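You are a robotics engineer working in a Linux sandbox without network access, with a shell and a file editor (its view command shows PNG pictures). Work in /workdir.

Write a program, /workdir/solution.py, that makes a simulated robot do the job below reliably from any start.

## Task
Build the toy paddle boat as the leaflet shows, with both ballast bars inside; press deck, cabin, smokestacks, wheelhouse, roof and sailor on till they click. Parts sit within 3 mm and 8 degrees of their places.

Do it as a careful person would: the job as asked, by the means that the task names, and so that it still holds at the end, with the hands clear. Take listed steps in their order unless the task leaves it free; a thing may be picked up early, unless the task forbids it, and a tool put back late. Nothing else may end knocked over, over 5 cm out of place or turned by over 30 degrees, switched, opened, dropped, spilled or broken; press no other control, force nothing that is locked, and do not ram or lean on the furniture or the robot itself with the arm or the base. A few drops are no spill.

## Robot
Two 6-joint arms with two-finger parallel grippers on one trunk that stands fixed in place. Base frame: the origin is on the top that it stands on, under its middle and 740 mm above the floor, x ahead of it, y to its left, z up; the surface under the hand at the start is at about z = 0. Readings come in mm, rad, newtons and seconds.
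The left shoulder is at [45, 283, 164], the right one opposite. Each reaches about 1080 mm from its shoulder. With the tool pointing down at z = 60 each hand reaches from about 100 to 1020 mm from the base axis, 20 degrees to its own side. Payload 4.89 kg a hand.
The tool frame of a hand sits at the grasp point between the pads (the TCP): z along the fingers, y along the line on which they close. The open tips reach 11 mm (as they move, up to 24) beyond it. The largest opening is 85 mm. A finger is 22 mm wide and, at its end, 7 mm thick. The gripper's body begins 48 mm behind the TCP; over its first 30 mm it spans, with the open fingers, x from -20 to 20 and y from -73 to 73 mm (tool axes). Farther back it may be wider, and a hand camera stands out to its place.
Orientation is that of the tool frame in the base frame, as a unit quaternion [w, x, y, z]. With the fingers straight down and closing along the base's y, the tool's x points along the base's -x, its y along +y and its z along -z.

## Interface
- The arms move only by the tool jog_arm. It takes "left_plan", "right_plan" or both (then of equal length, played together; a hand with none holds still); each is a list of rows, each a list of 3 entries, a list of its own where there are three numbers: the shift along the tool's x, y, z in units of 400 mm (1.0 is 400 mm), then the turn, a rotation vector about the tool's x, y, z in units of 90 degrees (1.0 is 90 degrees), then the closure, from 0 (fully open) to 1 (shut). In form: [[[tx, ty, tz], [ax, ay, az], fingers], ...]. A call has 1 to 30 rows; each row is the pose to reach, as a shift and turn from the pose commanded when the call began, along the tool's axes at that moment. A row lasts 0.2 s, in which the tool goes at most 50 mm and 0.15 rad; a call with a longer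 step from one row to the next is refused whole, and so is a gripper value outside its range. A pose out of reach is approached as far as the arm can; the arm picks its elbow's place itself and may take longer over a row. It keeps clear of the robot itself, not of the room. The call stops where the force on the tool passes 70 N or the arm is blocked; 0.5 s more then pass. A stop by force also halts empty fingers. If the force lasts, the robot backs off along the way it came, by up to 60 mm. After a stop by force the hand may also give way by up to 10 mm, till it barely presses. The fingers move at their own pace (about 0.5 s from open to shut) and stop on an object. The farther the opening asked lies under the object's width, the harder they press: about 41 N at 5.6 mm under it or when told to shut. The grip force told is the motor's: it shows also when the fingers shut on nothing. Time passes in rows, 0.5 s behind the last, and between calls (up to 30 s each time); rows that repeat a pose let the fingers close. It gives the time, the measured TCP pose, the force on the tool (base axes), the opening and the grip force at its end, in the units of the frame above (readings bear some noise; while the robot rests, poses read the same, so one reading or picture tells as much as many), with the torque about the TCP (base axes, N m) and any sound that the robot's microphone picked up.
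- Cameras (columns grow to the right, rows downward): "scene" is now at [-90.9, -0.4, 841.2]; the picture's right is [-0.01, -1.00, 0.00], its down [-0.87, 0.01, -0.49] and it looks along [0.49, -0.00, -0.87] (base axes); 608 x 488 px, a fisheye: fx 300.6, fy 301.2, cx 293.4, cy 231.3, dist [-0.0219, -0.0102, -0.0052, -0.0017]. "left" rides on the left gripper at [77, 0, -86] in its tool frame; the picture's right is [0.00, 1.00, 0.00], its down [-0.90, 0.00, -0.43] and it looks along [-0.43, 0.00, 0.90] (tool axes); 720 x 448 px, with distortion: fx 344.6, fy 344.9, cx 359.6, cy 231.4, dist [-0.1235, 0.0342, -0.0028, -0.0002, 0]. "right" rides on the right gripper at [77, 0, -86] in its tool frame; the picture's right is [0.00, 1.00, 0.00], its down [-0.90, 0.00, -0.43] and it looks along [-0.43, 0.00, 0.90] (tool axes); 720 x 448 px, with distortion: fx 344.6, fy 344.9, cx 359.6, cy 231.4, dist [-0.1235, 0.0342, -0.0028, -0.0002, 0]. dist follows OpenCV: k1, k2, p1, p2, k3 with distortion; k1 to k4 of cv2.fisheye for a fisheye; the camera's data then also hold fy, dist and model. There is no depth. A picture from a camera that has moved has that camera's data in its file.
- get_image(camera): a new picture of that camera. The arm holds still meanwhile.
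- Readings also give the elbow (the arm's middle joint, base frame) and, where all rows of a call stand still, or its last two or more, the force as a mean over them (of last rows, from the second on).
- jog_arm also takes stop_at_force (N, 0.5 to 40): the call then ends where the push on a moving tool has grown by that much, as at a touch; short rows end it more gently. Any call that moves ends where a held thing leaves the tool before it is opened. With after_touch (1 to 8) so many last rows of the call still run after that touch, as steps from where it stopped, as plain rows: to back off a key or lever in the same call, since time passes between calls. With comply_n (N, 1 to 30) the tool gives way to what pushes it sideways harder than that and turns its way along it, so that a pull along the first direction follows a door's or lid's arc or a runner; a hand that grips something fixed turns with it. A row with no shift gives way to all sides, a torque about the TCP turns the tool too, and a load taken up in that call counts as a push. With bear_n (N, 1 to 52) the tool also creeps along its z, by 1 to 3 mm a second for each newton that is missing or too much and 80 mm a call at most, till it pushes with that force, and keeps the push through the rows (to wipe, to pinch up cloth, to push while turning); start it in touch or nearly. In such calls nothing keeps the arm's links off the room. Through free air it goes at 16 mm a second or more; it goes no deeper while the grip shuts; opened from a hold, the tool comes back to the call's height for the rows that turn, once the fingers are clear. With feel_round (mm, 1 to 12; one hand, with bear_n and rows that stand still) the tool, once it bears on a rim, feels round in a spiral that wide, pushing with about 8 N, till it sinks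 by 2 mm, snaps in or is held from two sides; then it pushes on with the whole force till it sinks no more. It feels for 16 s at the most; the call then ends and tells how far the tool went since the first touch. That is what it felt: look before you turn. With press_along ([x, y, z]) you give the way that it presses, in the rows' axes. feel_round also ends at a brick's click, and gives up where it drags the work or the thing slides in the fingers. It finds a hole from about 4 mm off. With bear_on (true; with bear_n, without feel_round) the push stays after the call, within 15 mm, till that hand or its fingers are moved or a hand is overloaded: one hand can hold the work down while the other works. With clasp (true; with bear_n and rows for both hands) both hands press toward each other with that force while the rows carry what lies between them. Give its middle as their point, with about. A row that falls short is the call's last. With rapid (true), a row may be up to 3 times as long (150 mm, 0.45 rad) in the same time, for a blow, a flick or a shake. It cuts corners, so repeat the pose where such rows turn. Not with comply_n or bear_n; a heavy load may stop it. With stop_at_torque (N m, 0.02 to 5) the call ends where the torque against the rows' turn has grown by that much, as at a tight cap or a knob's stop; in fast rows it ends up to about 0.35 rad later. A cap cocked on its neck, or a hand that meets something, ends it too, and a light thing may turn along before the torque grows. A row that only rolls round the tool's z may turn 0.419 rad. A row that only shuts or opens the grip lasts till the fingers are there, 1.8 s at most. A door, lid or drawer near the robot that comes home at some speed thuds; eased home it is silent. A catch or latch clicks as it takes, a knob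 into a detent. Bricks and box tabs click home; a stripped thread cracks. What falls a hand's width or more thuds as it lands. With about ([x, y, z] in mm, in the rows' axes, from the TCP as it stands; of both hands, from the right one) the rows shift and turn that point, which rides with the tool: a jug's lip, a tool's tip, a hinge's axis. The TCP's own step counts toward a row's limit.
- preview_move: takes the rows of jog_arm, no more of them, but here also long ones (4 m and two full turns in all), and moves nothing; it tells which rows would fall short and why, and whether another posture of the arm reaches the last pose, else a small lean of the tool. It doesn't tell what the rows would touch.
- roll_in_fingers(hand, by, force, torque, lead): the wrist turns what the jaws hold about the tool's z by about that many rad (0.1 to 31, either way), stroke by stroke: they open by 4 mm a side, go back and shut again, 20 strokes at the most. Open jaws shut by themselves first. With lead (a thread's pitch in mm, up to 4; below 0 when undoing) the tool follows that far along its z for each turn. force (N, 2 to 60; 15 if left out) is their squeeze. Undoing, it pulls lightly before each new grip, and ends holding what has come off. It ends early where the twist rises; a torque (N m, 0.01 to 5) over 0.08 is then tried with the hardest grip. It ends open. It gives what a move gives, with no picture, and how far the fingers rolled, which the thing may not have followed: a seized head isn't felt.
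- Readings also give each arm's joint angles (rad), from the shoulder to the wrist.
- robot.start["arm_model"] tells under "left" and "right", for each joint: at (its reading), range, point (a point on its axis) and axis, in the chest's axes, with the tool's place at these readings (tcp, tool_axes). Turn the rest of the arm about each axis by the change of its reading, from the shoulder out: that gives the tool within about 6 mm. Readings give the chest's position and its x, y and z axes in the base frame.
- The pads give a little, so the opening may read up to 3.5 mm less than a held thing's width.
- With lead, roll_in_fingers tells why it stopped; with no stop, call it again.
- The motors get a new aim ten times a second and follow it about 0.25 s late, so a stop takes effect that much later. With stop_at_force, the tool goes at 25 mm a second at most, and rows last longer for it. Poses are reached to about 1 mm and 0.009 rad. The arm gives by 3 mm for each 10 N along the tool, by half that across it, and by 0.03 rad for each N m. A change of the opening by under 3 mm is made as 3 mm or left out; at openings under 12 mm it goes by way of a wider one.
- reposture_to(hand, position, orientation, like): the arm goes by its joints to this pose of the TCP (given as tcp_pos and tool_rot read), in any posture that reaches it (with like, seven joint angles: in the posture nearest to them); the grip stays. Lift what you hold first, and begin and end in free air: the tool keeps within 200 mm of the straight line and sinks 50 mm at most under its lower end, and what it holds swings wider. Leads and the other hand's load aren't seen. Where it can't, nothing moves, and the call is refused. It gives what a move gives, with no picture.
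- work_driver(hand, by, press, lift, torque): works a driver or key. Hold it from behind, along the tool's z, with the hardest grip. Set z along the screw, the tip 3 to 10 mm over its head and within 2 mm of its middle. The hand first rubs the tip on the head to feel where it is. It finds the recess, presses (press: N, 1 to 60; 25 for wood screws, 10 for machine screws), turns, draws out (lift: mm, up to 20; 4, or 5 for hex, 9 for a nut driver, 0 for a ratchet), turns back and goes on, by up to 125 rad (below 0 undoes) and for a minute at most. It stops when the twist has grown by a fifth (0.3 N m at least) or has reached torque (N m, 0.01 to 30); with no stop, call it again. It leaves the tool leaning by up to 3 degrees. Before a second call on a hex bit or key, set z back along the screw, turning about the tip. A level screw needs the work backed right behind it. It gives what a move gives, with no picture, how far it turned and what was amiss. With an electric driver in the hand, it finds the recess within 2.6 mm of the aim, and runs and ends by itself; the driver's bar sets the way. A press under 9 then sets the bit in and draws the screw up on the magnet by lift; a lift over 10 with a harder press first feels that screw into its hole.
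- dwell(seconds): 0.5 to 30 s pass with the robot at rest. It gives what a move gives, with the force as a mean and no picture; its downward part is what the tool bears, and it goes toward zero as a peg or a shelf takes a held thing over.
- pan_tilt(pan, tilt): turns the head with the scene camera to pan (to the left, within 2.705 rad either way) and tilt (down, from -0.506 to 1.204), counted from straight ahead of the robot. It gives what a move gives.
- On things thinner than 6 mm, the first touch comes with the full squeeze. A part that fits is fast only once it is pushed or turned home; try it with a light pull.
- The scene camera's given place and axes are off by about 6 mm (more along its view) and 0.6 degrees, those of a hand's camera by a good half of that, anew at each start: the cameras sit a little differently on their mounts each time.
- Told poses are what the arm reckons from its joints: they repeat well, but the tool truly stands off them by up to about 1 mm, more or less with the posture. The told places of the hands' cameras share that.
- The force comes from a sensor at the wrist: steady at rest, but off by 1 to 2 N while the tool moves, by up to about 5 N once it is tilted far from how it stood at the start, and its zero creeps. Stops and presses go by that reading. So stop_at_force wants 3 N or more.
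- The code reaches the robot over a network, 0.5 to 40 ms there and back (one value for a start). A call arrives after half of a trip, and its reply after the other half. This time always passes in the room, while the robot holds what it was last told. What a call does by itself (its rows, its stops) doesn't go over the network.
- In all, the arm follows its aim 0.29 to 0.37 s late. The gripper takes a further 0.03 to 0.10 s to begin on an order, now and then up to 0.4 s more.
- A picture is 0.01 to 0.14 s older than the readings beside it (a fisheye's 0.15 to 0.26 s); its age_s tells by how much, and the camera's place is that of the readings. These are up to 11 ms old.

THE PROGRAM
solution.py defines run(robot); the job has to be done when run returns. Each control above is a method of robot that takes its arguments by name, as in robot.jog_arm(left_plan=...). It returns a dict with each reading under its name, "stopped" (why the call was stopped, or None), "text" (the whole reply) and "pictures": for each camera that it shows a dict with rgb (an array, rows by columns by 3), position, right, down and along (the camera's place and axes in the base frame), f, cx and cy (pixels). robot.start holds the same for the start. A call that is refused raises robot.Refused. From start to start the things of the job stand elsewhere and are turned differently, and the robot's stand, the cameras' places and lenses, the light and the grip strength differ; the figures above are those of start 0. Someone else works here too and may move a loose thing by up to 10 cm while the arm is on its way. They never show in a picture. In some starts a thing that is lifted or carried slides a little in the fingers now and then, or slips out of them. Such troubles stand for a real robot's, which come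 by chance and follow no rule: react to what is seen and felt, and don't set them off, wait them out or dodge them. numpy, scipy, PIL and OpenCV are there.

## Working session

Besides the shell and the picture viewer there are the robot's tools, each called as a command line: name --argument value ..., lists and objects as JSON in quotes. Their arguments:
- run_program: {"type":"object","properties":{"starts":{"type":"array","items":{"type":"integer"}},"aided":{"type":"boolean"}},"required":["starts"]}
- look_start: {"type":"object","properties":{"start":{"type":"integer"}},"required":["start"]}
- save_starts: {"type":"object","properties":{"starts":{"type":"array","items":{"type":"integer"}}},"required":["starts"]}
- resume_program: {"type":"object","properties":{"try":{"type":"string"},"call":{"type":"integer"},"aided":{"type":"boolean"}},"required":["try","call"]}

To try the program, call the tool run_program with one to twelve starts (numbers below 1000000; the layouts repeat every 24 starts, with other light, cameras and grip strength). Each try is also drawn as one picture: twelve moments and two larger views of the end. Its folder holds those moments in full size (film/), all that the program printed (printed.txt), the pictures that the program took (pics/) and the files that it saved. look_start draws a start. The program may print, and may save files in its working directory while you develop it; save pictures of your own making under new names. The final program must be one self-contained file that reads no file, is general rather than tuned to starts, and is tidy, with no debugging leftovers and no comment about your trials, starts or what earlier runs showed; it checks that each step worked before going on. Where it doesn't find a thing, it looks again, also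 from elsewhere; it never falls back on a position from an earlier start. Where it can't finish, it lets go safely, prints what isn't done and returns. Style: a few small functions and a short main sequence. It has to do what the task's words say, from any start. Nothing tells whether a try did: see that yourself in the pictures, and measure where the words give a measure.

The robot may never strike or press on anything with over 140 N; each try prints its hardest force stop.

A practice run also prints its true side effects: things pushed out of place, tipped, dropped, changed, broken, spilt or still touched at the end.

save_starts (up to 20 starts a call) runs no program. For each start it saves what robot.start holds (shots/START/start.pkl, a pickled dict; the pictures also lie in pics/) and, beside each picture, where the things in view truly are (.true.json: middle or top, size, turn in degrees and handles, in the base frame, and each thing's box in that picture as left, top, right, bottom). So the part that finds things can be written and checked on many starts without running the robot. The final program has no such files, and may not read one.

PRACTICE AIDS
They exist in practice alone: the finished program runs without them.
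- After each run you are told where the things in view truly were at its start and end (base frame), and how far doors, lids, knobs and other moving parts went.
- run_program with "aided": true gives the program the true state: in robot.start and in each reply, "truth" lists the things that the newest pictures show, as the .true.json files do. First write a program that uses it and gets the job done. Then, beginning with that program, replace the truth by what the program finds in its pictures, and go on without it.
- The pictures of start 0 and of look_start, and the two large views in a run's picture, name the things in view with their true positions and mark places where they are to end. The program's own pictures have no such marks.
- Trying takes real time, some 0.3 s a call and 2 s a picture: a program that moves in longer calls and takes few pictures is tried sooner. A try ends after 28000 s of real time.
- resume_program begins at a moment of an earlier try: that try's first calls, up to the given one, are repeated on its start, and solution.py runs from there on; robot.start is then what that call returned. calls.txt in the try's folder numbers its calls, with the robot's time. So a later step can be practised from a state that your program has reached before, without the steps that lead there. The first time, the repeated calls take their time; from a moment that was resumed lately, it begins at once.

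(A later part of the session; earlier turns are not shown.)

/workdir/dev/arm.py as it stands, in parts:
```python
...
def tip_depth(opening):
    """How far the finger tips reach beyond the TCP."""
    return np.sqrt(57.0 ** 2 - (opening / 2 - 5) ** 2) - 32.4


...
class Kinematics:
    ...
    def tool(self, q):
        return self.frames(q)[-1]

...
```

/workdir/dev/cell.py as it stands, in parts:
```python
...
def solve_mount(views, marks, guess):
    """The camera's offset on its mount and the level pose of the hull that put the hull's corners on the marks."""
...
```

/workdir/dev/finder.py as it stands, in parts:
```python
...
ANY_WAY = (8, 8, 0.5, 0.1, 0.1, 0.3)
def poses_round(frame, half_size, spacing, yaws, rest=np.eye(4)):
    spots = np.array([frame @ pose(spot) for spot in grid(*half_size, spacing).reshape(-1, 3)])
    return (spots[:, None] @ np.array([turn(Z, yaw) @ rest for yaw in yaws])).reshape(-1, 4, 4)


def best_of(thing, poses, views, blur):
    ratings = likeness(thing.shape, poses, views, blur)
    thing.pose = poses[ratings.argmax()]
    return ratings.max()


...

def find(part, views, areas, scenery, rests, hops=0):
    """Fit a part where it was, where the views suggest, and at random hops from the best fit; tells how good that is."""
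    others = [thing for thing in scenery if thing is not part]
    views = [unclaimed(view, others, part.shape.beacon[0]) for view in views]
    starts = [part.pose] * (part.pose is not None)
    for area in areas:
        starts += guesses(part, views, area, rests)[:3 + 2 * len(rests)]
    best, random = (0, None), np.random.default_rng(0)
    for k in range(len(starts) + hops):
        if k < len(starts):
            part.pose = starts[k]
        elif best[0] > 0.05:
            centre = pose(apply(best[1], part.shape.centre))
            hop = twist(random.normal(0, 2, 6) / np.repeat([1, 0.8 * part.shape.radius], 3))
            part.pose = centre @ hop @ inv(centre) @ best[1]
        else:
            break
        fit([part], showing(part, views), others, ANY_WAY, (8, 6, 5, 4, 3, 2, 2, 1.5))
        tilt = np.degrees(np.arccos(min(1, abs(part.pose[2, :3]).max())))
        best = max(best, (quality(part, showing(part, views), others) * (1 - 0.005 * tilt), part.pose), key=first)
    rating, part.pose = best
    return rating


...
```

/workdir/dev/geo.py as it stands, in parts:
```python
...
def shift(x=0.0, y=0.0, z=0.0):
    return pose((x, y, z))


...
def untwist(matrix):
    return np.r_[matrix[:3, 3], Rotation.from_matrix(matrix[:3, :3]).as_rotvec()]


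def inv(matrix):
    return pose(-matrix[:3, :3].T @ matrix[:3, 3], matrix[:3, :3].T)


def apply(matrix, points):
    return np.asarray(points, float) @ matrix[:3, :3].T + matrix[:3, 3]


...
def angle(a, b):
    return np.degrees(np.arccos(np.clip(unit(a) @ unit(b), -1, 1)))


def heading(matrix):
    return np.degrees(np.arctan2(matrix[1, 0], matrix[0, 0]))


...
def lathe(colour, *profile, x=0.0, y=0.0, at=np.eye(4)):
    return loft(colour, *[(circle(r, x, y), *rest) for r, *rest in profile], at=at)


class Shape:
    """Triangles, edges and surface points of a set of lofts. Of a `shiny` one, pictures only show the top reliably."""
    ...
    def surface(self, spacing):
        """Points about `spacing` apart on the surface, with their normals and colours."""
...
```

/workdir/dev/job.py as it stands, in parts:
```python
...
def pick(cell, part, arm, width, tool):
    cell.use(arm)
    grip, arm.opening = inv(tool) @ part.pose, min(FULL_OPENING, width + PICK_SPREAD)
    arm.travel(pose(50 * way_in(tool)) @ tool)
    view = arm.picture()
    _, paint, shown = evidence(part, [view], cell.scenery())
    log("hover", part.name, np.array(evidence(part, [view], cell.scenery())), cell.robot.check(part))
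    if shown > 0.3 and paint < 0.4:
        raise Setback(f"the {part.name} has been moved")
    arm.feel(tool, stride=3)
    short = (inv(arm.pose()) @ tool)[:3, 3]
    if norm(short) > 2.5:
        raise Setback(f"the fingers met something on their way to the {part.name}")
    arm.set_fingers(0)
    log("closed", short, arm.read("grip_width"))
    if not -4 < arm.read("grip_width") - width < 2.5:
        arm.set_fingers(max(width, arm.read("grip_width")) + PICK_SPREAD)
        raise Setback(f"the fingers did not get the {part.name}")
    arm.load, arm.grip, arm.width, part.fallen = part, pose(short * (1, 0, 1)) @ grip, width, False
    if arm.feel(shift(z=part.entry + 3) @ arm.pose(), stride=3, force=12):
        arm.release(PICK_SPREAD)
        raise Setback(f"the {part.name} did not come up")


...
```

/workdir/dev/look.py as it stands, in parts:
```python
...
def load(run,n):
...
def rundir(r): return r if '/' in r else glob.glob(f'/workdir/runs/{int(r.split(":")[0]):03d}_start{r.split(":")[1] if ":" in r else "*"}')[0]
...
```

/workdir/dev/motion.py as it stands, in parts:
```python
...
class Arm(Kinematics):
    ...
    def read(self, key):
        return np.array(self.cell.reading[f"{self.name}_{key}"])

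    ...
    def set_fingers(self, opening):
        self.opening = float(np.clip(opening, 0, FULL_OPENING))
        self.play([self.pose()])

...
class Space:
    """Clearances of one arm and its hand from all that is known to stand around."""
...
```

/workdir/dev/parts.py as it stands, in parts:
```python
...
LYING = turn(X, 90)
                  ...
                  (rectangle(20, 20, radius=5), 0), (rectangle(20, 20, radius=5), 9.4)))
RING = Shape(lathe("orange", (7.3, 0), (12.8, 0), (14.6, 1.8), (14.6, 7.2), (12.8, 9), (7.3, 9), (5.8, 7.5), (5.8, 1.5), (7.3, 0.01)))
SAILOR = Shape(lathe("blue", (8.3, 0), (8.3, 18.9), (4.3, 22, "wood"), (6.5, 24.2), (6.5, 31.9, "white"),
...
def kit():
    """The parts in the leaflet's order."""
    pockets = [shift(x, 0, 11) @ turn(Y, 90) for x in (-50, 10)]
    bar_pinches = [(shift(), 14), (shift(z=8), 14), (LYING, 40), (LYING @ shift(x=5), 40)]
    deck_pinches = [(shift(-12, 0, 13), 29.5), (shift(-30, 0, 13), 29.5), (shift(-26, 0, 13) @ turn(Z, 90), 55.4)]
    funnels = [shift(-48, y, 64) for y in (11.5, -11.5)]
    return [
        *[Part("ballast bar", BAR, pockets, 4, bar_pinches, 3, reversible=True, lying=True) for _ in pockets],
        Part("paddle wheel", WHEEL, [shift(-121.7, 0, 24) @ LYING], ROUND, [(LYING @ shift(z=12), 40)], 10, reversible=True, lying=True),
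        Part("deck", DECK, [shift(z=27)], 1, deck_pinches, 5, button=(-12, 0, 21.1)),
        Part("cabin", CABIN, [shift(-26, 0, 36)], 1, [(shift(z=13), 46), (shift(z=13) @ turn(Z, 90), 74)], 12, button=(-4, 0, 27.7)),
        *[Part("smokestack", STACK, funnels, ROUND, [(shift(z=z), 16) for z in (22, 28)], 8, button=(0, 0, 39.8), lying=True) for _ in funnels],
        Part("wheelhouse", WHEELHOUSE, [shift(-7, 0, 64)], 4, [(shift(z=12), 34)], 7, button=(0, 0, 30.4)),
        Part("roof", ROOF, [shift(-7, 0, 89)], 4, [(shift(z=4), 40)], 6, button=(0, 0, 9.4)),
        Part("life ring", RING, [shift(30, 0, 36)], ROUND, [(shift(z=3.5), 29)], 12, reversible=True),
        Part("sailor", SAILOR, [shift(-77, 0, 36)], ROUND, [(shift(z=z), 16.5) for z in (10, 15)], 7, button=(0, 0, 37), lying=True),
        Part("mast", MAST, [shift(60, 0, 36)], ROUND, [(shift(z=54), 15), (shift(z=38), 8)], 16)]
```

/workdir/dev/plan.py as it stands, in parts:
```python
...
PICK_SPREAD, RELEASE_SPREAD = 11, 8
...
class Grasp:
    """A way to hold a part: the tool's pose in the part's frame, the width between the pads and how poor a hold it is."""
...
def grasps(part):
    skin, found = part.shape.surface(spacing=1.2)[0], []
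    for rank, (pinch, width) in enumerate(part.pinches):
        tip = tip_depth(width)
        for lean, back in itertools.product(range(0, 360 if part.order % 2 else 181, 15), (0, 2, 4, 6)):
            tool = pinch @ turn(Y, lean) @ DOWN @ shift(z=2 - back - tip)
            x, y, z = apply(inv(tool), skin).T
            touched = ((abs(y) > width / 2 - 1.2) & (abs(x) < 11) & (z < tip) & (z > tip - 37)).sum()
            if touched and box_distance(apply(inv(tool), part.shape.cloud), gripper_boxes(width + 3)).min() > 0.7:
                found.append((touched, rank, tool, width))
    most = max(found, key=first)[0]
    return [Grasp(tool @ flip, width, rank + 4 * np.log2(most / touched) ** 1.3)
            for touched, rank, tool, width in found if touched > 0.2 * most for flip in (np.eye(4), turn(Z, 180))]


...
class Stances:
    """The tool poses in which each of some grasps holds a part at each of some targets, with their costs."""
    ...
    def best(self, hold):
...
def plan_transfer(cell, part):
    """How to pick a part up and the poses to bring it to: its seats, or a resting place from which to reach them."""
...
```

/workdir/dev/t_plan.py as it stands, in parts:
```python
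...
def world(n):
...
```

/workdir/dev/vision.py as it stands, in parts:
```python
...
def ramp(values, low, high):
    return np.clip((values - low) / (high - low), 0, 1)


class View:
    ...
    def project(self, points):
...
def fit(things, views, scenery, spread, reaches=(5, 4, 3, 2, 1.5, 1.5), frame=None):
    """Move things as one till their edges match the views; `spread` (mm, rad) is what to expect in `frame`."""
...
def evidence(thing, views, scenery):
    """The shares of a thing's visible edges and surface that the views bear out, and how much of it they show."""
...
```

```bash
cd /workdir/dev; python - <<'E'
import re
def sub(f,a,b):
    s=open(f).read(); assert s.count(a)==1,(f,a,s.count(a)); open(f,'w').write(s.replace(a,b))
sub('plan.py','touched = ((abs(y) > width / 2 - 1.2) & (abs(x) < 11) & (z < tip) & (z > tip - 37)).sum()',
 'touched = ((abs(y) > width / 2 - 0.4) & (abs(x) < 10) & (z < tip - 2.5) & (z > tip - 37)).sum()')
sub('plan.py','part.shape.surface(spacing=1.2)[0]','part.shape.surface(spacing=0.7)[0]')
sub('parts.py','RING = Shape(lathe("orange", (7.3, 0), (12.8, 0), (14.6, 1.8), (14.6, 7.2), (12.8, 9), (7.3, 9), (5.8, 7.5), (5.8, 1.5), (7.3, 0.01)))',
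 'RING = Shape(lathe("orange", (7.3, 0), (12.6, 0), (14.1, 1.6), (14.7, 4.5), (14.1, 7.4), (12.6, 9),\n                   (7.3, 9), (5.8, 7.5), (5.8, 1.5), (7.3, 0.01)))')
sub('parts.py','deck_pinches = [(shift(-12, 0, 13), 29.5), (shift(-30, 0, 13), 29.5),','deck_pinches = [(shift(-12, 0, 13), 29.2), (shift(-30, 0, 13), 29.2),')
sub('parts.py','[(shift(z=z), 16) for z in (22, 28)]','stack_pinches')
sub('parts.py','[(shift(z=z), 16.5) for z in (10, 15)]','sailor_pinches')
sub('parts.py','    funnels = ','''    stack_pinches = [(shift(z=22), 15.8), (shift(z=28), 15.8), (shift(z=19.9) @ LYING, 39.8)]
    sailor_pinches = [(shift(z=10), 16.6), (shift(z=15), 16.6), (shift(z=18.5) @ LYING, 37)]
    funnels = ''')
sub('parts.py','[(shift(z=12), 34)]','[(shift(z=12), 33.8)]')
sub('parts.py','[(shift(z=3.5), 29)]','[(shift(z=3), 29.4)]')
sub('parts.py','(shift(z=54), 15)','(shift(z=54), 14.8)')
sub('job.py','    arm.set_fingers(0)\n','    arm.set_fingers(width - 9)\n')
E
cat > t_g.py <<'E'
from plan import *
for p in kit():
    g=grasps(p); print(p.name,len(g))
    rows=sorted(g,key=lambda h:h.cost)[::2]
    if p.name in('life ring','smokestack','sailor','paddle wheel','roof'):
        print('   ',[(h.width,round(float(np.degrees(np.arccos(-h.tool[2,2])))),round(float(apply(h.tool,(0,0,tip_depth(h.width)))[2]),1),round(float(h.cost),1)) for h in rows[:14]])
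E
python t_g.py; cat t_plan.py; ls ../runs | tail -8; ./lg 17:12 | tail -30
```

```text
ballast bar 188
ballast bar 188
paddle wheel 40
    [(40, 90, 0.0, 0.0), (40, 90, 0.0, 0.5), (40, 90, 0.0, 0.6), (40, 90, 0.0, 0.9), (40, 90, 0.0, 1.0), (40, 90, 0.0, 1.2), (40, 90, 0.0, 1.4), (40, 90, 0.0, 1.6), (40, 90, 0.0, 2.4), (40, 90, 0.0, 2.7), (40, 90, 0.0, 2.9), (40, 90, 0.0, 3.7), (40, 90, 0.0, 4.3), (40, 90, 0.0, 4.7)]
deck 28
cabin 382
smokestack 220
    [(15.8, 180, 30.0, 1.0), (15.8, 165, 29.9, 1.0), (15.8, 180, 24.0, 1.0), (15.8, 165, 23.9, 1.1), (15.8, 180, 28.0, 1.2), (15.8, 165, 28.0, 1.2), (15.8, 180, 22.0, 1.6), (15.8, 180, 26.0, 1.6), (15.8, 165, 22.0, 1.6), (15.8, 165, 26.1, 1.7), (15.8, 150, 23.7, 1.7), (15.8, 180, 24.0, 2.0), (15.8, 165, 24.1, 2.1), (15.8, 180, 20.0, 2.3)]
smokestack 220
    [(15.8, 180, 30.0, 1.0), (15.8, 165, 29.9, 1.0), (15.8, 180, 24.0, 1.0), (15.8, 165, 23.9, 1.1), (15.8, 180, 28.0, 1.2), (15.8, 165, 28.0, 1.2), (15.8, 180, 22.0, 1.6), (15.8, 180, 26.0, 1.6), (15.8, 165, 22.0, 1.6), (15.8, 165, 26.1, 1.7), (15.8, 150, 23.7, 1.7), (15.8, 180, 24.0, 2.0), (15.8, 165, 24.1, 2.1), (15.8, 180, 20.0, 2.3)]
wheelhouse 104
roof 84
    [(40, 75, 3.5, 0.0), (40, 90, 4.0, 0.0), (40, 60, 3.0, 0.1), (40, 105, 4.5, 0.1), (40, 120, 5.0, 0.4), (40, 75, 4.0, 0.5), (40, 90, 4.0, 0.5), (40, 45, 2.6, 0.6), (40, 105, 4.0, 0.6), (40, 60, 4.0, 0.7), (40, 75, 4.5, 1.3), (40, 90, 4.0, 1.3), (40, 120, 4.0, 1.3), (40, 30, 2.3, 1.5)]
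life ring 16
    [(29.4, 0, 1.0, 0.0), (29.4, 15, 1.1, 0.1), (29.4, 30, 1.3, 0.6), (29.4, 45, 1.6, 1.5), (29.4, 60, 2.0, 2.0), (29.4, 75, 2.5, 3.8), (29.4, 90, 3.0, 5.5), (29.4, 105, 3.5, 7.3)]
sailor 182
    [(16.6, 165, 16.9, 1.8), (16.6, 180, 17.0, 1.8), (16.6, 150, 16.7, 1.8), (37, 90, 18.5, 2.0), (37, 90, 18.5, 2.0), (37, 90, 18.5, 2.0), (37, 90, 18.5, 2.0), (37, 90, 18.5, 2.0), (37, 90, 18.5, 2.0), (37, 90, 18.5, 2.0), (37, 90, 18.5, 2.1), (37, 90, 18.5, 2.1), (37, 90, 18.5, 2.1), (37, 90, 18.5, 2.1)]
mast 54
from plan import *
from reach import truth as TR
import pickle,sys,time,json
np.set_printoptions(precision=1, suppress=True, linewidth=200)
KEY={'ballast bar':'bar','paddle wheel':'paddle wheel','deck':'deck','cabin':'cabin','smokestack':'smokestack','wheelhouse':'boat wheelhouse','roof':'roof','life ring':'ring','sailor':'sailor','mast':'mast'}
class Fake:
    def __init__(s,n): s.start=pickle.load(open(f'/workdir/shots/{n}/start.pkl','rb'))
def world(n):
    cell=Cell(Fake(n)); T=TR(n); cell.leaflet_margin=18
    g=lambda k:[t for t in T if k in t['name']]
    h=g('hull')[0]; cell.hull.pose=shift(*h['centre'][:2],9)@turn(Z,h['yaw'])@shift(21.3); cell.board.pose=cell.hull.pose@inv(HULL_ON_BOARD)
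    l=g('leaflet')[0]; cell.leaflet.pose=shift(*l['centre'][:2])@turn(Z,l['yaw'])
    for a in cell.arms:
        q=a.angles(); q=np.array([q[0],-0.55,1.3,0.75,np.pi/2,q[5]]); a.berth=a.tool(q)[0]; a.calibrated=True
    used=[]
    for p in cell.parts:
        c=[t for t in g(KEY[p.name]) if t not in used]
        if not c: continue
        t=c[0]; used.append(t)
        yaw=t['yaw']+(90 if p.shape is BAR else 0)
        if p.shape in (STACK,SAILOR): yaw=np.random.uniform(0,360)
        R=turn(Z,yaw)@pose(rotation=p.rests[0][:3,:3])
        P=pose(t['centre'])@R@pose(-p.shape.centre)
        pts=apply(P,p.shape.cloud); p.pose=shift(z=(floor(cell.board,pts)-pts[:,2]).max())@P
    return cell
if __name__=='__main__':
  for n in map(int,sys.argv[1:]):
    np.random.seed(n); cell=world(n); line=''; t0=time.time()
    for p in cell.parts:
        if p.pose is None: line+=f' {p.name[-5:]}:?'; continue
        cost,o=choose_grasp(cell,p,seat_targets(cell,p))
        if np.isinf(cost): line+=f' {p.name[-5:]}:NONE'
        else:
            arm,w,tool=o; cell.active=arm
            c2,t2=Stances(Space(cell,arm,[p]),[Grasp(inv(p.pose)@tool,w)],seat_targets(cell,p),RELEASE_SPREAD).best(0)
            tip=apply(inv(p.pose)@tool,[0,0,tip_depth(w)])
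            line+=f' {p.name[-5:]}:{arm.name[0].upper()}{cost:.0f}/{angle(tool[:3,2],-Z):.0f}/{angle(t2[:3,2],-Z):.0f}'+(str(tip) if len(sys.argv)<4 else '')
        k=[q.seat for q in cell.parts if q.seats is p.seats].count(0)
        p.seat=k; p.pose=cell.hull.pose@p.seats[k]
    print(n,f'{time.time()-t0:.0f}s',line,flush=True)
016_start1
016_start12
016_start22
016_start9
017_start1
017_start12
017_start22
017_start9
#283 plan smokestack inf inf
#283 SETBACK no hand can take the smokestack
#290 P67 P68  boat [ 0.11 -0.16 -0.17 0.04 -0.05 -0.05] [0.73 0.95 0.26] ERR [ 0.9 -0.2 0.1] yaw 0.2
#290 examine smokestack 0.8 ERR [ 0.5 -0. -0.1] seat None
#290 plan smokestack inf inf
#290 SETBACK no hand can take the smokestack
#296 P69 P70  boat [-0.04 -0.28 0.07 -0.03 -0.02 0.03] [0.71 0.94 0.26] ERR [ 1.1 -0.5 0.2] yaw 0.2
#296 examine smokestack 0.79 ERR [ 0.6 -0.2 -0.1] seat None
#296 plan smokestack inf inf
#296 SETBACK no hand can take the smokestack
#303 P71 P72  boat [-0. 0.43 -0.15 0.05 0.03 0.04] [0.77 0.97 0.25] ERR [ 0.8 -0.2 0. ] yaw 0.3
#303 examine smokestack 0.75 ERR [ 0.3 -0. -0.1] seat None
#303 plan smokestack inf inf
#303 SETBACK no hand can take the smokestack
#311 P73 P74  boat [ 0.04 -0.12 0.04 -0.11 -0. 0.05] [0.72 0.98 0.27] ERR [ 0.9 -0.2 0.1] yaw 0.3
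#311 examine smokestack 0.77 ERR [ 0.2 -0.1 -0.1] seat None
#311 plan smokestack inf inf
#311 SETBACK no hand can take the smokestack
#318 P75 P76  boat [-0.03 -0.04 0.27 0.11 0.05 -0.12] [0.63 0.95 0.24] ERR [ 0.9 -0.3 0.4] yaw 0.2
#318 examine smokestack 0.74 ERR [ 0.4 -0. -0.1] seat None
#318 plan smokestack inf inf
#318 SETBACK no hand can take the smokestack
#326 P77 P78  boat [ 0.23 0.14 -0.44 -0.03 -0.03 0.06] [0.76 0.97 0.26] ERR [ 1. -0. -0.1] yaw 0.3
#326 examine smokestack 0.8 ERR [ 0.5 0.1 -0.1] seat None
#326 plan smokestack inf inf
#326 SETBACK no hand can take the smokestack
#333 P79 P80  boat [-0.46 -0. -0.25 0.01 -0.12 0.24] [0.59 0.98 0.26] ERR [ 0.7 -0.4 -0.4] yaw 0.5
#333 examine smokestack 0.64 ERR [ 0.8 -0.1 -0.1] seat None
#333 plan smokestack inf inf
#333 SETBACK no hand can take the smokestack
```

```bash
cd /workdir/dev; cat > ed.py <<'E'
def sub(f,a,b):
    s=open(f).read(); assert s.count(a)==1,(f,a,s.count(a)); open(f,'w').write(s.replace(a,b))
E
python - <<'E'
from ed import sub
sub('plan.py','touched = ((abs(y) > width / 2 - 0.4) & (abs(x) < 10) & (z < tip - 2.5) & (z > tip - 37)).sum()',
 'touched = ramp(tip - z, 1, 4) @ ((abs(y) > width / 2 - 0.4) & (abs(x) < 10) & (z > tip - 37))')
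sub('plan.py','if touched > 0.2 * most','if touched > 0.15 * most')
sub('parts.py','[(shift(z=3), 29.4)]','[(shift(z=3.8), 29.4)]')
E
cat > t_plan3.py <<'E'
"""t_plan3.py RUN:START picture partindex: plan from a believed world"""
from t_plan import *
from look import load,rundir
import job,plan
plan.log=lambda *a:print(*a)
def believed(r,n):
    cell=world(int(r.split(':')[1])%24); v,things=load(rundir(r),n)
    for t,s in zip((cell.board,cell.leaflet,cell.hull,*cell.parts),things):
        t.pose=s.pose
        if isinstance(s,Part): t.seat=s.seat
    return cell
if __name__=='__main__':
    cell=believed(sys.argv[1],int(sys.argv[2])); p=cell.parts[int(sys.argv[3])]
    print([(q.name,q.seat) for q in cell.parts]); print(inv(cell.hull.pose)@p.pose)
    for hop in range(3):
        t0=time.time(); (arm,w,tool),base,targets=plan_transfer(cell,p); print(arm.name,w,base.name,angle(tool[:3,2],-Z),time.time()-t0)
        c2,t2=Stances(Space(cell,arm,[p]),[Grasp(inv(p.pose)@tool,w)],targets,RELEASE_SPREAD).best(0)
        p.pose=t2@inv(tool)@p.pose; print(inv(cell.hull.pose)@p.pose)
        if base is cell.hull: break
E
python t_g.py | grep -A1 ring; python t_plan3.py 17:12 66 5;  python t_plan3.py 17:12 66 6
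```

```text
life ring 26
    [(29.4, 0, 1.8, 0.0), (29.4, 15, 1.9, 0.0), (29.4, 30, 2.1, 0.2), (29.4, 45, 2.4, 0.4), (29.4, 60, 2.8, 0.8), (29.4, 75, 3.3, 1.3), (29.4, 90, 3.8, 2.0), (29.4, 105, 4.3, 2.9), (29.4, 120, 4.8, 3.9), (29.4, 135, 5.2, 5.1), (29.4, 150, 5.5, 6.2), (29.4, 165, 5.7, 7.3), (29.4, 180, 5.8, 7.6)]
[('ballast bar', 0), ('ballast bar', 1), ('paddle wheel', 0), ('deck', 0), ('cabin', 0), ('smokestack', None), ('smokestack', None), ('wheelhouse', None), ('roof', None), ('life ring', None), ('sailor', None), ('mast', None)]
[[  0.11  -0.     0.99   2.28]
 [  0.99  -0.    -0.11 -59.88]
 [  0.     1.     0.     7.65]
 [  0.     0.     0.     1.  ]]
plan smokestack inf 38.0
right 39.8 board 15.000003853743292 16.834579467773438
[[  0.93   0.25   0.25  71.92]
 [  0.25   0.06  -0.97 -85.14]
 [ -0.26   0.97  -0.     7.64]
 [  0.     0.     0.     1.  ]]
plan smokestack 26.7 26.7
right 15.8 hull 45.00000000011456 0.14615345001220703
[[ -0.71  -0.71   0.   -48.  ]
 [  0.71  -0.71   0.    11.5 ]
 [  0.    -0.     1.    64.  ]
 [  0.     0.     0.     1.  ]]
[('ballast bar', 0), ('ballast bar', 1), ('paddle wheel', 0), ('deck', 0), ('cabin', 0), ('smokestack', None), ('smokestack', None), ('wheelhouse', None), ('roof', None), ('life ring', None), ('sailor', None), ('mast', None)]
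[[  0.83  -0.02  -0.56 217.65]
 [ -0.56   0.02  -0.83 142.97]
 [  0.03   1.     0.01  -1.06]
 [  0.     0.     0.     1.  ]]
plan smokestack 41.1 41.1
right 15.8 hull 44.532410030059495 4.218250751495361
[[ -0.87  -0.5    0.   -48.  ]
 [  0.5   -0.87   0.    11.5 ]
 [  0.    -0.     1.    64.  ]
 [  0.     0.     0.     1.  ]]
```

```bash
cd /workdir/dev; for s in 1 22 9; do echo start $s; d=../runs/017_start$s; grep -n -A9 "^hover life ring" $d/log.txt | grep -E "closed|jog_arm" | cut -c1-150 | sed 's/stops so far.*//' | grep -B2 closed | grep -v '^--' | awk '{$1=""; print}' | cut -c1-130; ./lg 17:$s | grep "examine life" | head -3; done; python -c "
from arm import *
print(tip_depth(29.4),tip_depth(0))"
```

```text
start 1
 #405 [902s] jog_arm l17 {'stop_at_force': 4} t=836 [ 655.5 -146. 37.9] F=[ 0.3 0.2 -0.1] w=40.3 g=0.1
 #406 [905s] jog_arm l1 t=837 [ 655.7 -146.1 43.7] F=[-2. 1.8 9.8] w=0.0 g=27.7
 [0.32 0.59 0.33] 0.0
 #418 [933s] jog_arm l17 {'stop_at_force': 4} t=865 [ 656.7 -147.3 37.9] F=[ 0.8 0.5 -0.6] w=40.0 g=0.0
 #419 [936s] jog_arm l1 t=867 [ 656.6 -147.2 43.2] F=[-2.8 3. 8.9] w=0.0 g=27.4
 [0.24 0.09 0.47] 0.0
 #431 [965s] jog_arm l17 {'stop_at_force': 4} t=895 [ 655.1 -158. 37.2] F=[0.4 1.2 0.3] w=40.0 g=0.1
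 #432 [968s] jog_arm l1 t=897 [ 654.8 -158.1 41.8] F=[-1.6 2.6 8.5] w=0.0 g=30.7
 [ 0.34 0.27 -0.32] 0.0
 #444 [998s] jog_arm l17 {'stop_at_force': 4} t=926 [ 663.4 -170.7 37.9] F=[0.6 0.9 0. ] w=40.3 g=0.0
 #445 [1001s] jog_arm l1 t=927 [ 662.3 -171.1 43.6] F=[-0.7 0.2 5.5] w=0.0 g=27.7
 [-0.03 -0.03 0.49] 0.0
 #457 [1024s] jog_arm l17 {'stop_at_force': 4} t=952 [ 670.5 -162.8 37.4] F=[ 0.1 0.9 -0.4] w=40.0 g=0.0
 #458 [1026s] jog_arm l1 t=953 [ 670.5 -162.8 37.4] F=[ 0. 0.8 -0.6] w=28.0 g=38.0
 [ 0.02 -0.18 -0.09] 28.0
#400 examine life ring 0.58 ERR [ 1. -0.4 -0.5] seat None
#413 examine life ring 0.73 ERR [ 0.8 -0.5 -0.5] seat None
#426 examine life ring 0.66 ERR [ 1.2 -0.4 -0.5] seat None
start 22
 #439 [970s] jog_arm l17 {'stop_at_force': 4} t=898 [336.5 51.1 37.7] F=[-0.3 0.1 0.7] w=40.0 g=0.0
 #440 [972s] jog_arm l1 t=899 [335.9 51.7 43.4] F=[-0.8 1. 6.1] w=0.0 g=24.7
 [-0.01 -0.15 0.22] 0.0
 #452 [999s] jog_arm l17 {'stop_at_force': 4} t=924 [339.3 38. 37.5] F=[-0.6 -0.1 -0.6] w=39.7 g=0.2
 #453 [1001s] jog_arm l1 t=924 [339.2 38. 37.5] F=[-0.6 -0.1 -0.4] w=28.0 g=34.7
 [-0.19 -0.08 0.06] 28.0
#434 examine life ring 0.74 ERR [-0.1 -0.2 -0.5] seat None
#447 examine life ring 0.74 ERR [-0.3 0.2 -0.5] seat None
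#472 examine life ring 0.74 ERR [-0.2 -0.2 -1.3] seat 0
start 9
 #426 [949s] jog_arm r17 {'stop_at_force': 4} t=891 [352.4 -63.1 37.4] F=[ 0.2 0.1 -0.2] w=40.0 g=0.0
 #427 [951s] jog_arm r1 t=892 [352.4 -63.1 37.5] F=[ 0.3 0.1 -0.3] w=27.9 g=31.4
 [ 0.34 0.16 -0.02] 27.9
#421 P86 P87 examine life ring 0.72 ERR [ 0.9 0.2 -0.5] seat None
#446 examine life ring 0.5 ERR [1.1 0.1 0.1] seat 0
#516 examine life ring 0.58 ERR [1. 0.3 0.3] seat 0
23.76858552607498 24.38027826631356
```

```bash
cd /workdir/dev; python - <<'E'
from ed import sub
sub('plan.py','ramp(tip - z, 1, 4)','ramp(tip - z, 0, 3)')
E
for s in 1 9 12 22; do ./lg 17:$s | grep -E "view|rms|calib" | cut -c1-150; done
```

```text
#6 P1 calibration cost right 1.5087031789303424
#10 P2 right view [566.93 -69.8 2.8 ] [0.79 0.99 0.38]
#13 P3 right view [566.83 -68.86 3.16] [0.84 1. 0.41]
#16 P4 right view [565.18 -67.15 5.57] [0.45 0.98 0.9 ]
#18 P5 right view [565.16 -67.17 5.65] [0.45 0.98 0.9 ]
#20 P6 right view [565.15 -67.16 5.69] [0.45 0.98 0.91]
#20  rms [0.25]
#20 right calib [ -0.89 1.48 -3.08 3.73 -10.58 -6.17] [564.4 -69.43 9. ] 90.53
#20 SETBACK the right camera has too few good views of the hull
#24 P7 calibration cost left 2.329908571363913
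#28 P8 left view [557.16 -63.27 15.34] [0.76 1. 0.92]
#28  rms [0.15]
#28 left calib [ 1.24 -1.97 4.16 2.77 2.11 0.17] [556.38 -62.87 9. ] 89.9
#32 P9 left view [564.91 -71.99 9.88] [0.77 1. 0.95]
#32  rms [0.11 0.23]
#32 left calib [-2.19 0.83 7.64 1.44 -0.61 -0.99] [560.72 -67.47 9. ] 89.94
#35 P10 left view [560.82 -67.24 9.42] [0.73 1. 0.94]
#35  rms [0.12 0.26 0.19]
#35 left calib [-1.96 0.87 8.03 1.82 -0.93 -2.6 ] [560.67 -67.45 9. ] 90.06
#39 P11 left view [560.59 -67.01 9.13] [0.72 1. 0.96]
#39  rms [0.2 0.24 0.19 0.27]
#39 left calib [-2.56 1.12 8.12 2.8 1.03 -2.87] [560.57 -67.25 9. ] 90.12
#42 P12 left view [561.38 -65.96 7.79] [0.66 0.99 0.95]
#42  rms [0.27 0.21 0.31 0.75 1.09]
#42 left calib [-3.47 0.94 8.24 2.27 5.45 -7.84] [560.56 -67.01 9. ] 90.4
#42 calibration cost right 3.0277214651905258
#48 P13 right view [565.84 -73.81 6.9 ] [0.76 1. 0.91]
#48  rms [0.18]
#48 right calib [-1.28 2.11 -4.36 0.15 -3.1 -1.54] [566.71 -70.62 9. ] 89.72
#52 P14 right view [552.94 -65.13 8.35] [0.77 0.99 0.88]
#52  rms [0.15 0.13]
#52 right calib [ 0.28 -2.55 -8.4 3.22 0.63 0.16] [559.81 -67.53 9. ] 89.72
#56 P15 right view [560.11 -65.42 9. ] [0.69 0.99 0.94]
#56  rms [0.29 0.19 0.11]
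#56 right calib [-3.35 -3. -8.81 1.34 12.4 -1.93] [559.82 -66.85 9. ] 90.02
#60 P16 right view [559.86 -66.33 8.73] [0.77 1. 0.9 ]
#60  rms [0.37 0.28 0.16 0.24]
#60 right calib [-2.88 -2.97 -8.79 1.35 10.86 -1.48] [559.87 -66.73 9. ] 89.98
#64 P17 right view [559.79 -66.95 9.2 ] [0.78 1. 0.96]
#64  rms [0.36 0.26 0.29 0.22 0.19]
#64 right calib [-2.73 -2.92 -8.74 1.55 10.51 -2.02] [559.84 -66.76 9. ] 90.01
#6 P1 calibration cost right 2.8581113748098526
#10 P2 right view [348.18 118.37 7.81] [0.61 0.99 0.9 ]
#10  rms [0.06]
#10 right calib [ 0.31 0.49 -1.03 0.49 0.9 0.57] [347.87 118.2 9. ] 45.02
#13 P3 right view [347.36 124.84 8.32] [0.67 1. 0.96]
#13  rms [0.1 0.19]
#13 right calib [-0.61 3.47 -0.25 -1.27 -1.02 0.83] [349.45 121.91 9. ] 45.03
#16 P4 right view [349.16 121.59 9.3 ] [0.64 1. 0.95]
#16  rms [0.15 0.32 0.4 ]
#16 right calib [ 0.3 3.08 -0.29 -2.41 -3.72 1.79] [349.42 122.03 9. ] 44.9
#20 P5 right view [349.15 122.27 9.45] [0.7 1. 0.94]
#20  rms [0.2 0.34 0.39 0.27]
#20 right calib [ 0.22 2.73 -0.26 -3.43 -3.26 1.88] [349.34 122.14 9. ] 44.9
#24 P6 right view [349.76 122.18 8.75] [0.65 1. 0.96]
#24  rms [0.24 0.23 0.49 0.31 0.37]
#24 right calib [-0. 2.72 -0.43 -3.57 -3.17 4.22] [349.41 122.15 9. ] 44.78
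#24 calibration cost left 2.5537882550820177
#29 P7 left view [346.19 122.96 13.58] [0.69 1. 0.95]
#29  rms [0.08]
#29 left calib [-0.95 -1.53 3.22 2.17 -2.14 -0.38] [345.51 122.37 9. ] 45.08
#33 P8 left view [351.97 121.22 8.37] [0.72 1. 0.9 ]
#33  rms [0.06 0.17]
#33 left calib [-1.84 1.43 4.81 2.29 -1.4 -0.27] [348.77 121.78 9. ] 45.15
#36 P9 left view [348.91 122.24 8.97] [0.72 0.99 0.95]
#36  rms [0.07 0.08 0.34]
#36 left calib [-2.68 2.26 5.12 5.46 1.88 -1.44] [348.61 122.03 9. ] 45.32
#40 P10 left view [348.21 122.01 8.76] [0.76 1. 0.95]
#40  rms [0.05 0.16 0.33 0.31]
#40 left calib [-3.05 2.4 5.11 6.06 3.05 -1.23] [348.52 122.01 9. ] 45.33
#44 P11 left view [348.88 121.85 9.03] [0.7 0.99 0.95]
#44  rms [0.09 0.19 0.36 0.3 0.42]
#44 left calib [-3.13 2.39 5.1 6.1 3.46 -2.16] [348.55 122.03 9. ] 45.39
#6 P1 calibration cost right 2.879840242553133
#9 P2 right view [277.65 49.63 11.16] [0.69 0.98 0.9 ]
#9  rms [0.06]
#9 right calib [-0.45 -0.71 1.51 1.3 -0.42 0.18] [277.69 49.23 9. ] 44.85
#12 P3 right view [277.48 53.07 9.71] [0.75 1. 0.96]
#12  rms [0.11 0.15]
#12 right calib [-1.5 0.83 2.75 0.66 -0.56 1.08] [278.8 51.27 9. ] 44.81
#15 P4 right view [278.64 50.71 9.41] [0.72 1. 0.95]
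#15  rms [0.17 0.34 0.42]
#15 right calib [-0.92 0.07 2.56 -1.58 -1.79 0.38] [278.65 51.37 9. ] 44.78
#19 P5 right view [277.75 50.97 9.44] [0.75 1. 0.94]
#19  rms [0.25 0.37 0.45 0.19]
#19 right calib [-2.31 -0.16 2.42 -1.92 2.77 1.41] [278.24 51.31 9. ] 44.82
#22 P6 right view [278.34 51.72 9.16] [0.7 1. 0.94]
#22  rms [0.25 0.35 0.47 0.37 0.33]
#22 right calib [-2.17 -0.32 2.28 -2.59 3.03 -0.56] [278.26 51.43 9. ] 44.91
#22 calibration cost left 7.5846498190967235
#27 P7 left view [279.85 49.57 8.2 ] [0.62 1. 0.95]
#27  rms [0.08]
#27 left calib [ 0.18 0.3 -0.62 -1.75 1.74 0.32] [280.56 50.23 9. ] 44.9
#30 P8 left view [276.08 53.5 7.94] [0.73 1. 0.93]
#30  rms [0.17 0.15]
#30 left calib [ 0.56 -0.57 -2.38 3.95 2.51 1.39] [277.26 50.84 9. ] 44.91
#34 P9 left view [277.97 51.19 9.81] [0.65 0.95 0.89]
#34  rms [0.12 0.3 0.14]
#34 left calib [-0.38 -1.62 -2.06 0.48 5.03 2.36] [277.59 50.86 9. ] 44.86
#37 P10 left view [277.82 51.21 8.86] [0.6 1. 0.94]
#37  rms [0.15 0.36 0.18 0.16]
#37 left calib [ 0.03 -1.72 -2.15 -0.12 3.98 1.31] [277.66 50.95 9. ] 44.9
#41 P11 left view [277.63 50.97 9.08] [0.62 0.95 0.89]
#41  rms [0.15 0.36 0.17 0.17 0.07]
#41 left calib [ 0.05 -1.77 -2.15 -0.3 3.79 1.79] [277.67 50.94 9. ] 44.88
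#6 P1 calibration cost left 2.733431566344624
#9 P2 left view [229.53 -7.17 7.49] [0.73 1. 0.89]
#9  rms [0.08]
#9 left calib [-0.36 0.56 -1.19 0.25 0.17 0. ] [229.68 -6.96 9. ] 135.12
#12 P3 left view [233.65 -4.31 8.36] [0.78 0.99 0.92]
#12  rms [0.09 0.13]
#12 left calib [ 0.39 -0.27 -2.73 3.61 1.43 -0.54] [230.91 -4.5 9. ] 135.09
#15 P4 left view [230.71 -4.47 8.92] [0.69 0.99 0.96]
#15  rms [0.08 0.18 0.24]
#15 left calib [-0.06 0.13 -2.75 4.87 2.84 -0.58] [230.91 -4.53 9. ] 135.13
#19 P5 left view [230.11 -6.15 8.14] [0.57 0.99 0.9 ]
#19  rms [0.39 0.44 0.51 0.91]
#19 left calib [-0.56 -0.87 -3.39 0.98 3.34 -0.26] [230.84 -5.24 9. ] 135.29
#23 P6 left view [230.75 -5.11 10.09] [0.76 0.99 0.94]
#23  rms [0.36 0.37 0.47 1. 0.44]
#23 left calib [-0.51 -0.96 -3.21 0.86 3.42 -1.26] [230.81 -5.21 9. ] 135.32
#23 calibration cost right 2.7824348910228798
#29 P7 right view [232.17 -4.38 12.43] [0.7 1. 0.93]
#29  rms [0.09]
#29 right calib [ 0.62 -0.97 2.05 0.44 1.19 0.43] [232.23 -4.13 9. ] 135.35
#32 P8 right view [231.35 -7.46 9.86] [0.67 1. 0.9 ]
#32  rms [0.1 0.15]
#32 right calib [-0.87 -2.99 2.02 -0.81 1.33 3.11] [230.75 -5.46 9. ] 135.29
#36 P9 right view [231.09 -4.33 9.31] [0.6 0.99 0.95]
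#36  rms [0.17 0.1 0.18]
#36 right calib [-1.8 -4.75 1.61 -6.45 5.56 0.36] [230.85 -5.09 9. ] 135.57
#38 P10 right view [230.87 -5.07 9.18] [0.58 0.99 0.95]
#38  rms [0.19 0.12 0.15 0.14]
#38 right calib [-1.74 -4.76 1.66 -6.39 5.51 -0.6 ] [230.82 -5.07 9. ] 135.62
#42 P11 right view [230.73 -4.83 9.04] [0.66 1. 0.9 ]
#42  rms [0.23 0.19 0.15 0.14 0.13]
#42 right calib [-1.57 -4.62 1.7 -5.83 4.7 0.87] [230.81 -4.99 9. ] 135.53
```

```bash
cd /workdir/dev; python - <<'E'
from ed import sub
sub('finder.py','def find(part, views, areas, scenery, rests, hops=0):','def find(part, views, areas, scenery, rests, hops=0, spread=ANY_WAY):')
sub('finder.py','others, ANY_WAY, (8,','others, spread, (8,')
E
cat > t_cal2.py <<'E'
from look import *
import cell,time
cell.log=lambda *a:None
np.set_printoptions(precision=2, suppress=True, linewidth=200)
def rms(views,marks,hull): return np.array([np.sqrt(((v.project(apply(hull,HULL.corners))-m)**2).mean()) for v,m in zip(views,marks)])
for r,sets in (('17:1',[(8,9,10,11,12),(13,14,15,16,17),(2,3,4,5,6)]),('17:9',[(2,3,4,5,6),(7,8,9,10,11)]),('17:12',[(2,3,4,5,6),(7,8,9,10,11)]),('17:22',[(2,3,4,5,6),(7,8,9,10,11)])):
  if r!=sys.argv[1]: continue
  for ns in sets:
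    views,marks,mount,ev=[],[],np.eye(4),[]; t0=time.time()
    for n in ns:
        v,things=load(rundir(r),n); hull=things[2]; known=[t for t in things if t.pose is not None]
        v.pose=v.told@mount
        if views: hull.pose=H
        before=hull.pose
        best_of(hull, poses_round(before, (12, 12) if views else (44,44), 4, (-2, 0, 2)), [v], 3)
        find(hull,[v],[],known,[],hops=10,spread=(10,10,6,0.02,0.02,0.05))
        ev.append(evidence(hull,[v],known)[0])
        views.append(v); marks.append(v.project(apply(hull.pose,HULL.corners)))
        mount,H=solve_mount(views,marks,before)
    print(r,np.array(ev),rms(views,marks,H),untwist(mount)*[1,1,1,1e3,1e3,1e3],H[:2,3],round(heading(H),2),round(time.time()-t0))
    for it in range(2):
        ev=[]
        for k,v in enumerate(views):
            hull.pose=H; fit([hull],[v],known,(1,1,1,0.005,0.005,0.005),(3,2,2,1.5,1.5)); ev.append(evidence(hull,[v],known)[0]); marks[k]=v.project(apply(hull.pose,HULL.corners))
        mount,H=solve_mount(views,marks,H)
    print('   >',np.array(ev),rms(views,marks,H),untwist(mount)*[1,1,1,1e3,1e3,1e3],H[:2,3],round(heading(H),2))
E
nproc; export OMP_NUM_THREADS=1 OPENBLAS_NUM_THREADS=1; for r in 17:1 17:9 17:12 17:22; do python t_cal2.py $r > /tmp/c$r.txt & done; wait; cat /tmp/c17*
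```

```text
2
17:1 [0.77 0.77 0.73 0.72 0.73] [0.3  0.23 0.2  0.37 0.37] [-2.44  1.02  8.16  2.6   1.07 -4.75] [560.6  -67.26] 90.2 11
   > [0.75 0.77 0.73 0.71 0.73] [0.12 0.18 0.15 0.31 0.32] [-2.72  0.93  8.21  2.11  2.29 -4.5 ] [560.59 -67.27] 90.2
17:1 [0.86 0.77 0.74 0.77 0.78] [0.57 0.09 0.2  0.15 0.16] [-1.33 -2.89 -8.65  1.95  3.97  0.51] [559.93 -66.81] 89.77 10
   > [0.76 0.77 0.73 0.77 0.78] [0.24 0.17 0.2  0.18 0.19] [-2.38 -3.03 -8.63  1.14  8.55  1.47] [559.89 -66.88] 89.79
17:1 [0.85 0.8  0.77 0.77 0.78] [0.51 0.26 0.2  0.2  0.2 ] [-1.65  2.51 -5.53  2.67  3.59 -6.99] [565.99 -68.25] 90.11 5
   > [0.78 0.8  0.76 0.77 0.78] [0.16 0.1  0.18 0.18 0.18] [-1.59  2.75 -5.64  0.92  8.59 -7.37] [566.42 -67.11] 90.24
17:12 [0.69 0.75 0.72 0.75 0.72] [0.28 0.35 0.53 0.41 0.49] [-2.38 -0.29  2.23 -2.37  4.   -0.63] [278.26  51.47] 44.93 11
   > [0.68 0.74 0.71 0.75 0.7 ] [0.21 0.32 0.41 0.34 0.3 ] [-2.16 -0.4   2.35 -2.98  2.98 -0.46] [278.26  51.43] 44.9
17:12 [0.62 0.74 0.65 0.6  0.62] [0.18 0.47 0.17 0.18 0.07] [-0.05 -1.77 -2.18 -0.33  4.07  2.66] [277.68  50.94] 44.83 8
   > [0.62 0.73 0.65 0.6  0.62] [0.13 0.29 0.15 0.16 0.07] [ 0.14 -1.8  -2.12 -0.47  3.5   1.35] [277.68  50.93] 44.9
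17:22 [0.73 0.79 0.71 0.72 0.76] [0.21 0.23 0.46 0.17 0.36] [-0.02 -0.49 -2.85  2.95  2.57 -2.14] [230.81  -4.77] 135.22 12
   > [0.73 0.78 0.68 0.71 0.75] [0.14 0.11 0.22 0.09 0.24] [-0.11 -0.56 -2.71  2.6   2.73 -1.1 ] [230.8   -4.79] 135.17
17:22 [0.7  0.68 0.6  0.58 0.66] [0.26 0.19 0.13 0.14 0.11] [-1.48 -4.7   1.69 -6.22  3.93  1.9 ] [230.81  -4.97] 135.46 9
   > [0.69 0.67 0.6  0.58 0.66] [0.22 0.18 0.13 0.13 0.13] [-1.58 -4.65  1.72 -5.98  4.68  1.08] [230.81  -4.98] 135.52
17:9 [0.62 0.69 0.64 0.7  0.65] [0.29 0.29 0.51 0.32 0.39] [-0.12  2.76 -0.42 -3.3  -3.13  5.84] [349.44 122.14] 44.7 12
   > [0.62 0.69 0.64 0.7  0.65] [0.2  0.18 0.42 0.26 0.3 ] [ 0.05  2.65 -0.42 -3.95 -3.25  3.65] [349.4  122.17] 44.81
17:9 [0.7  0.72 0.72 0.77 0.7 ] [0.12 0.24 0.41 0.33 0.51] [-3.22  2.46  5.06  6.45  4.04 -3.28] [348.53 122.07] 45.46 10
   > [0.7  0.72 0.72 0.75 0.69] [0.05 0.16 0.3  0.24 0.34] [-3.18  2.34  5.15  5.88  3.39 -1.03] [348.57 122.02] 45.33
```

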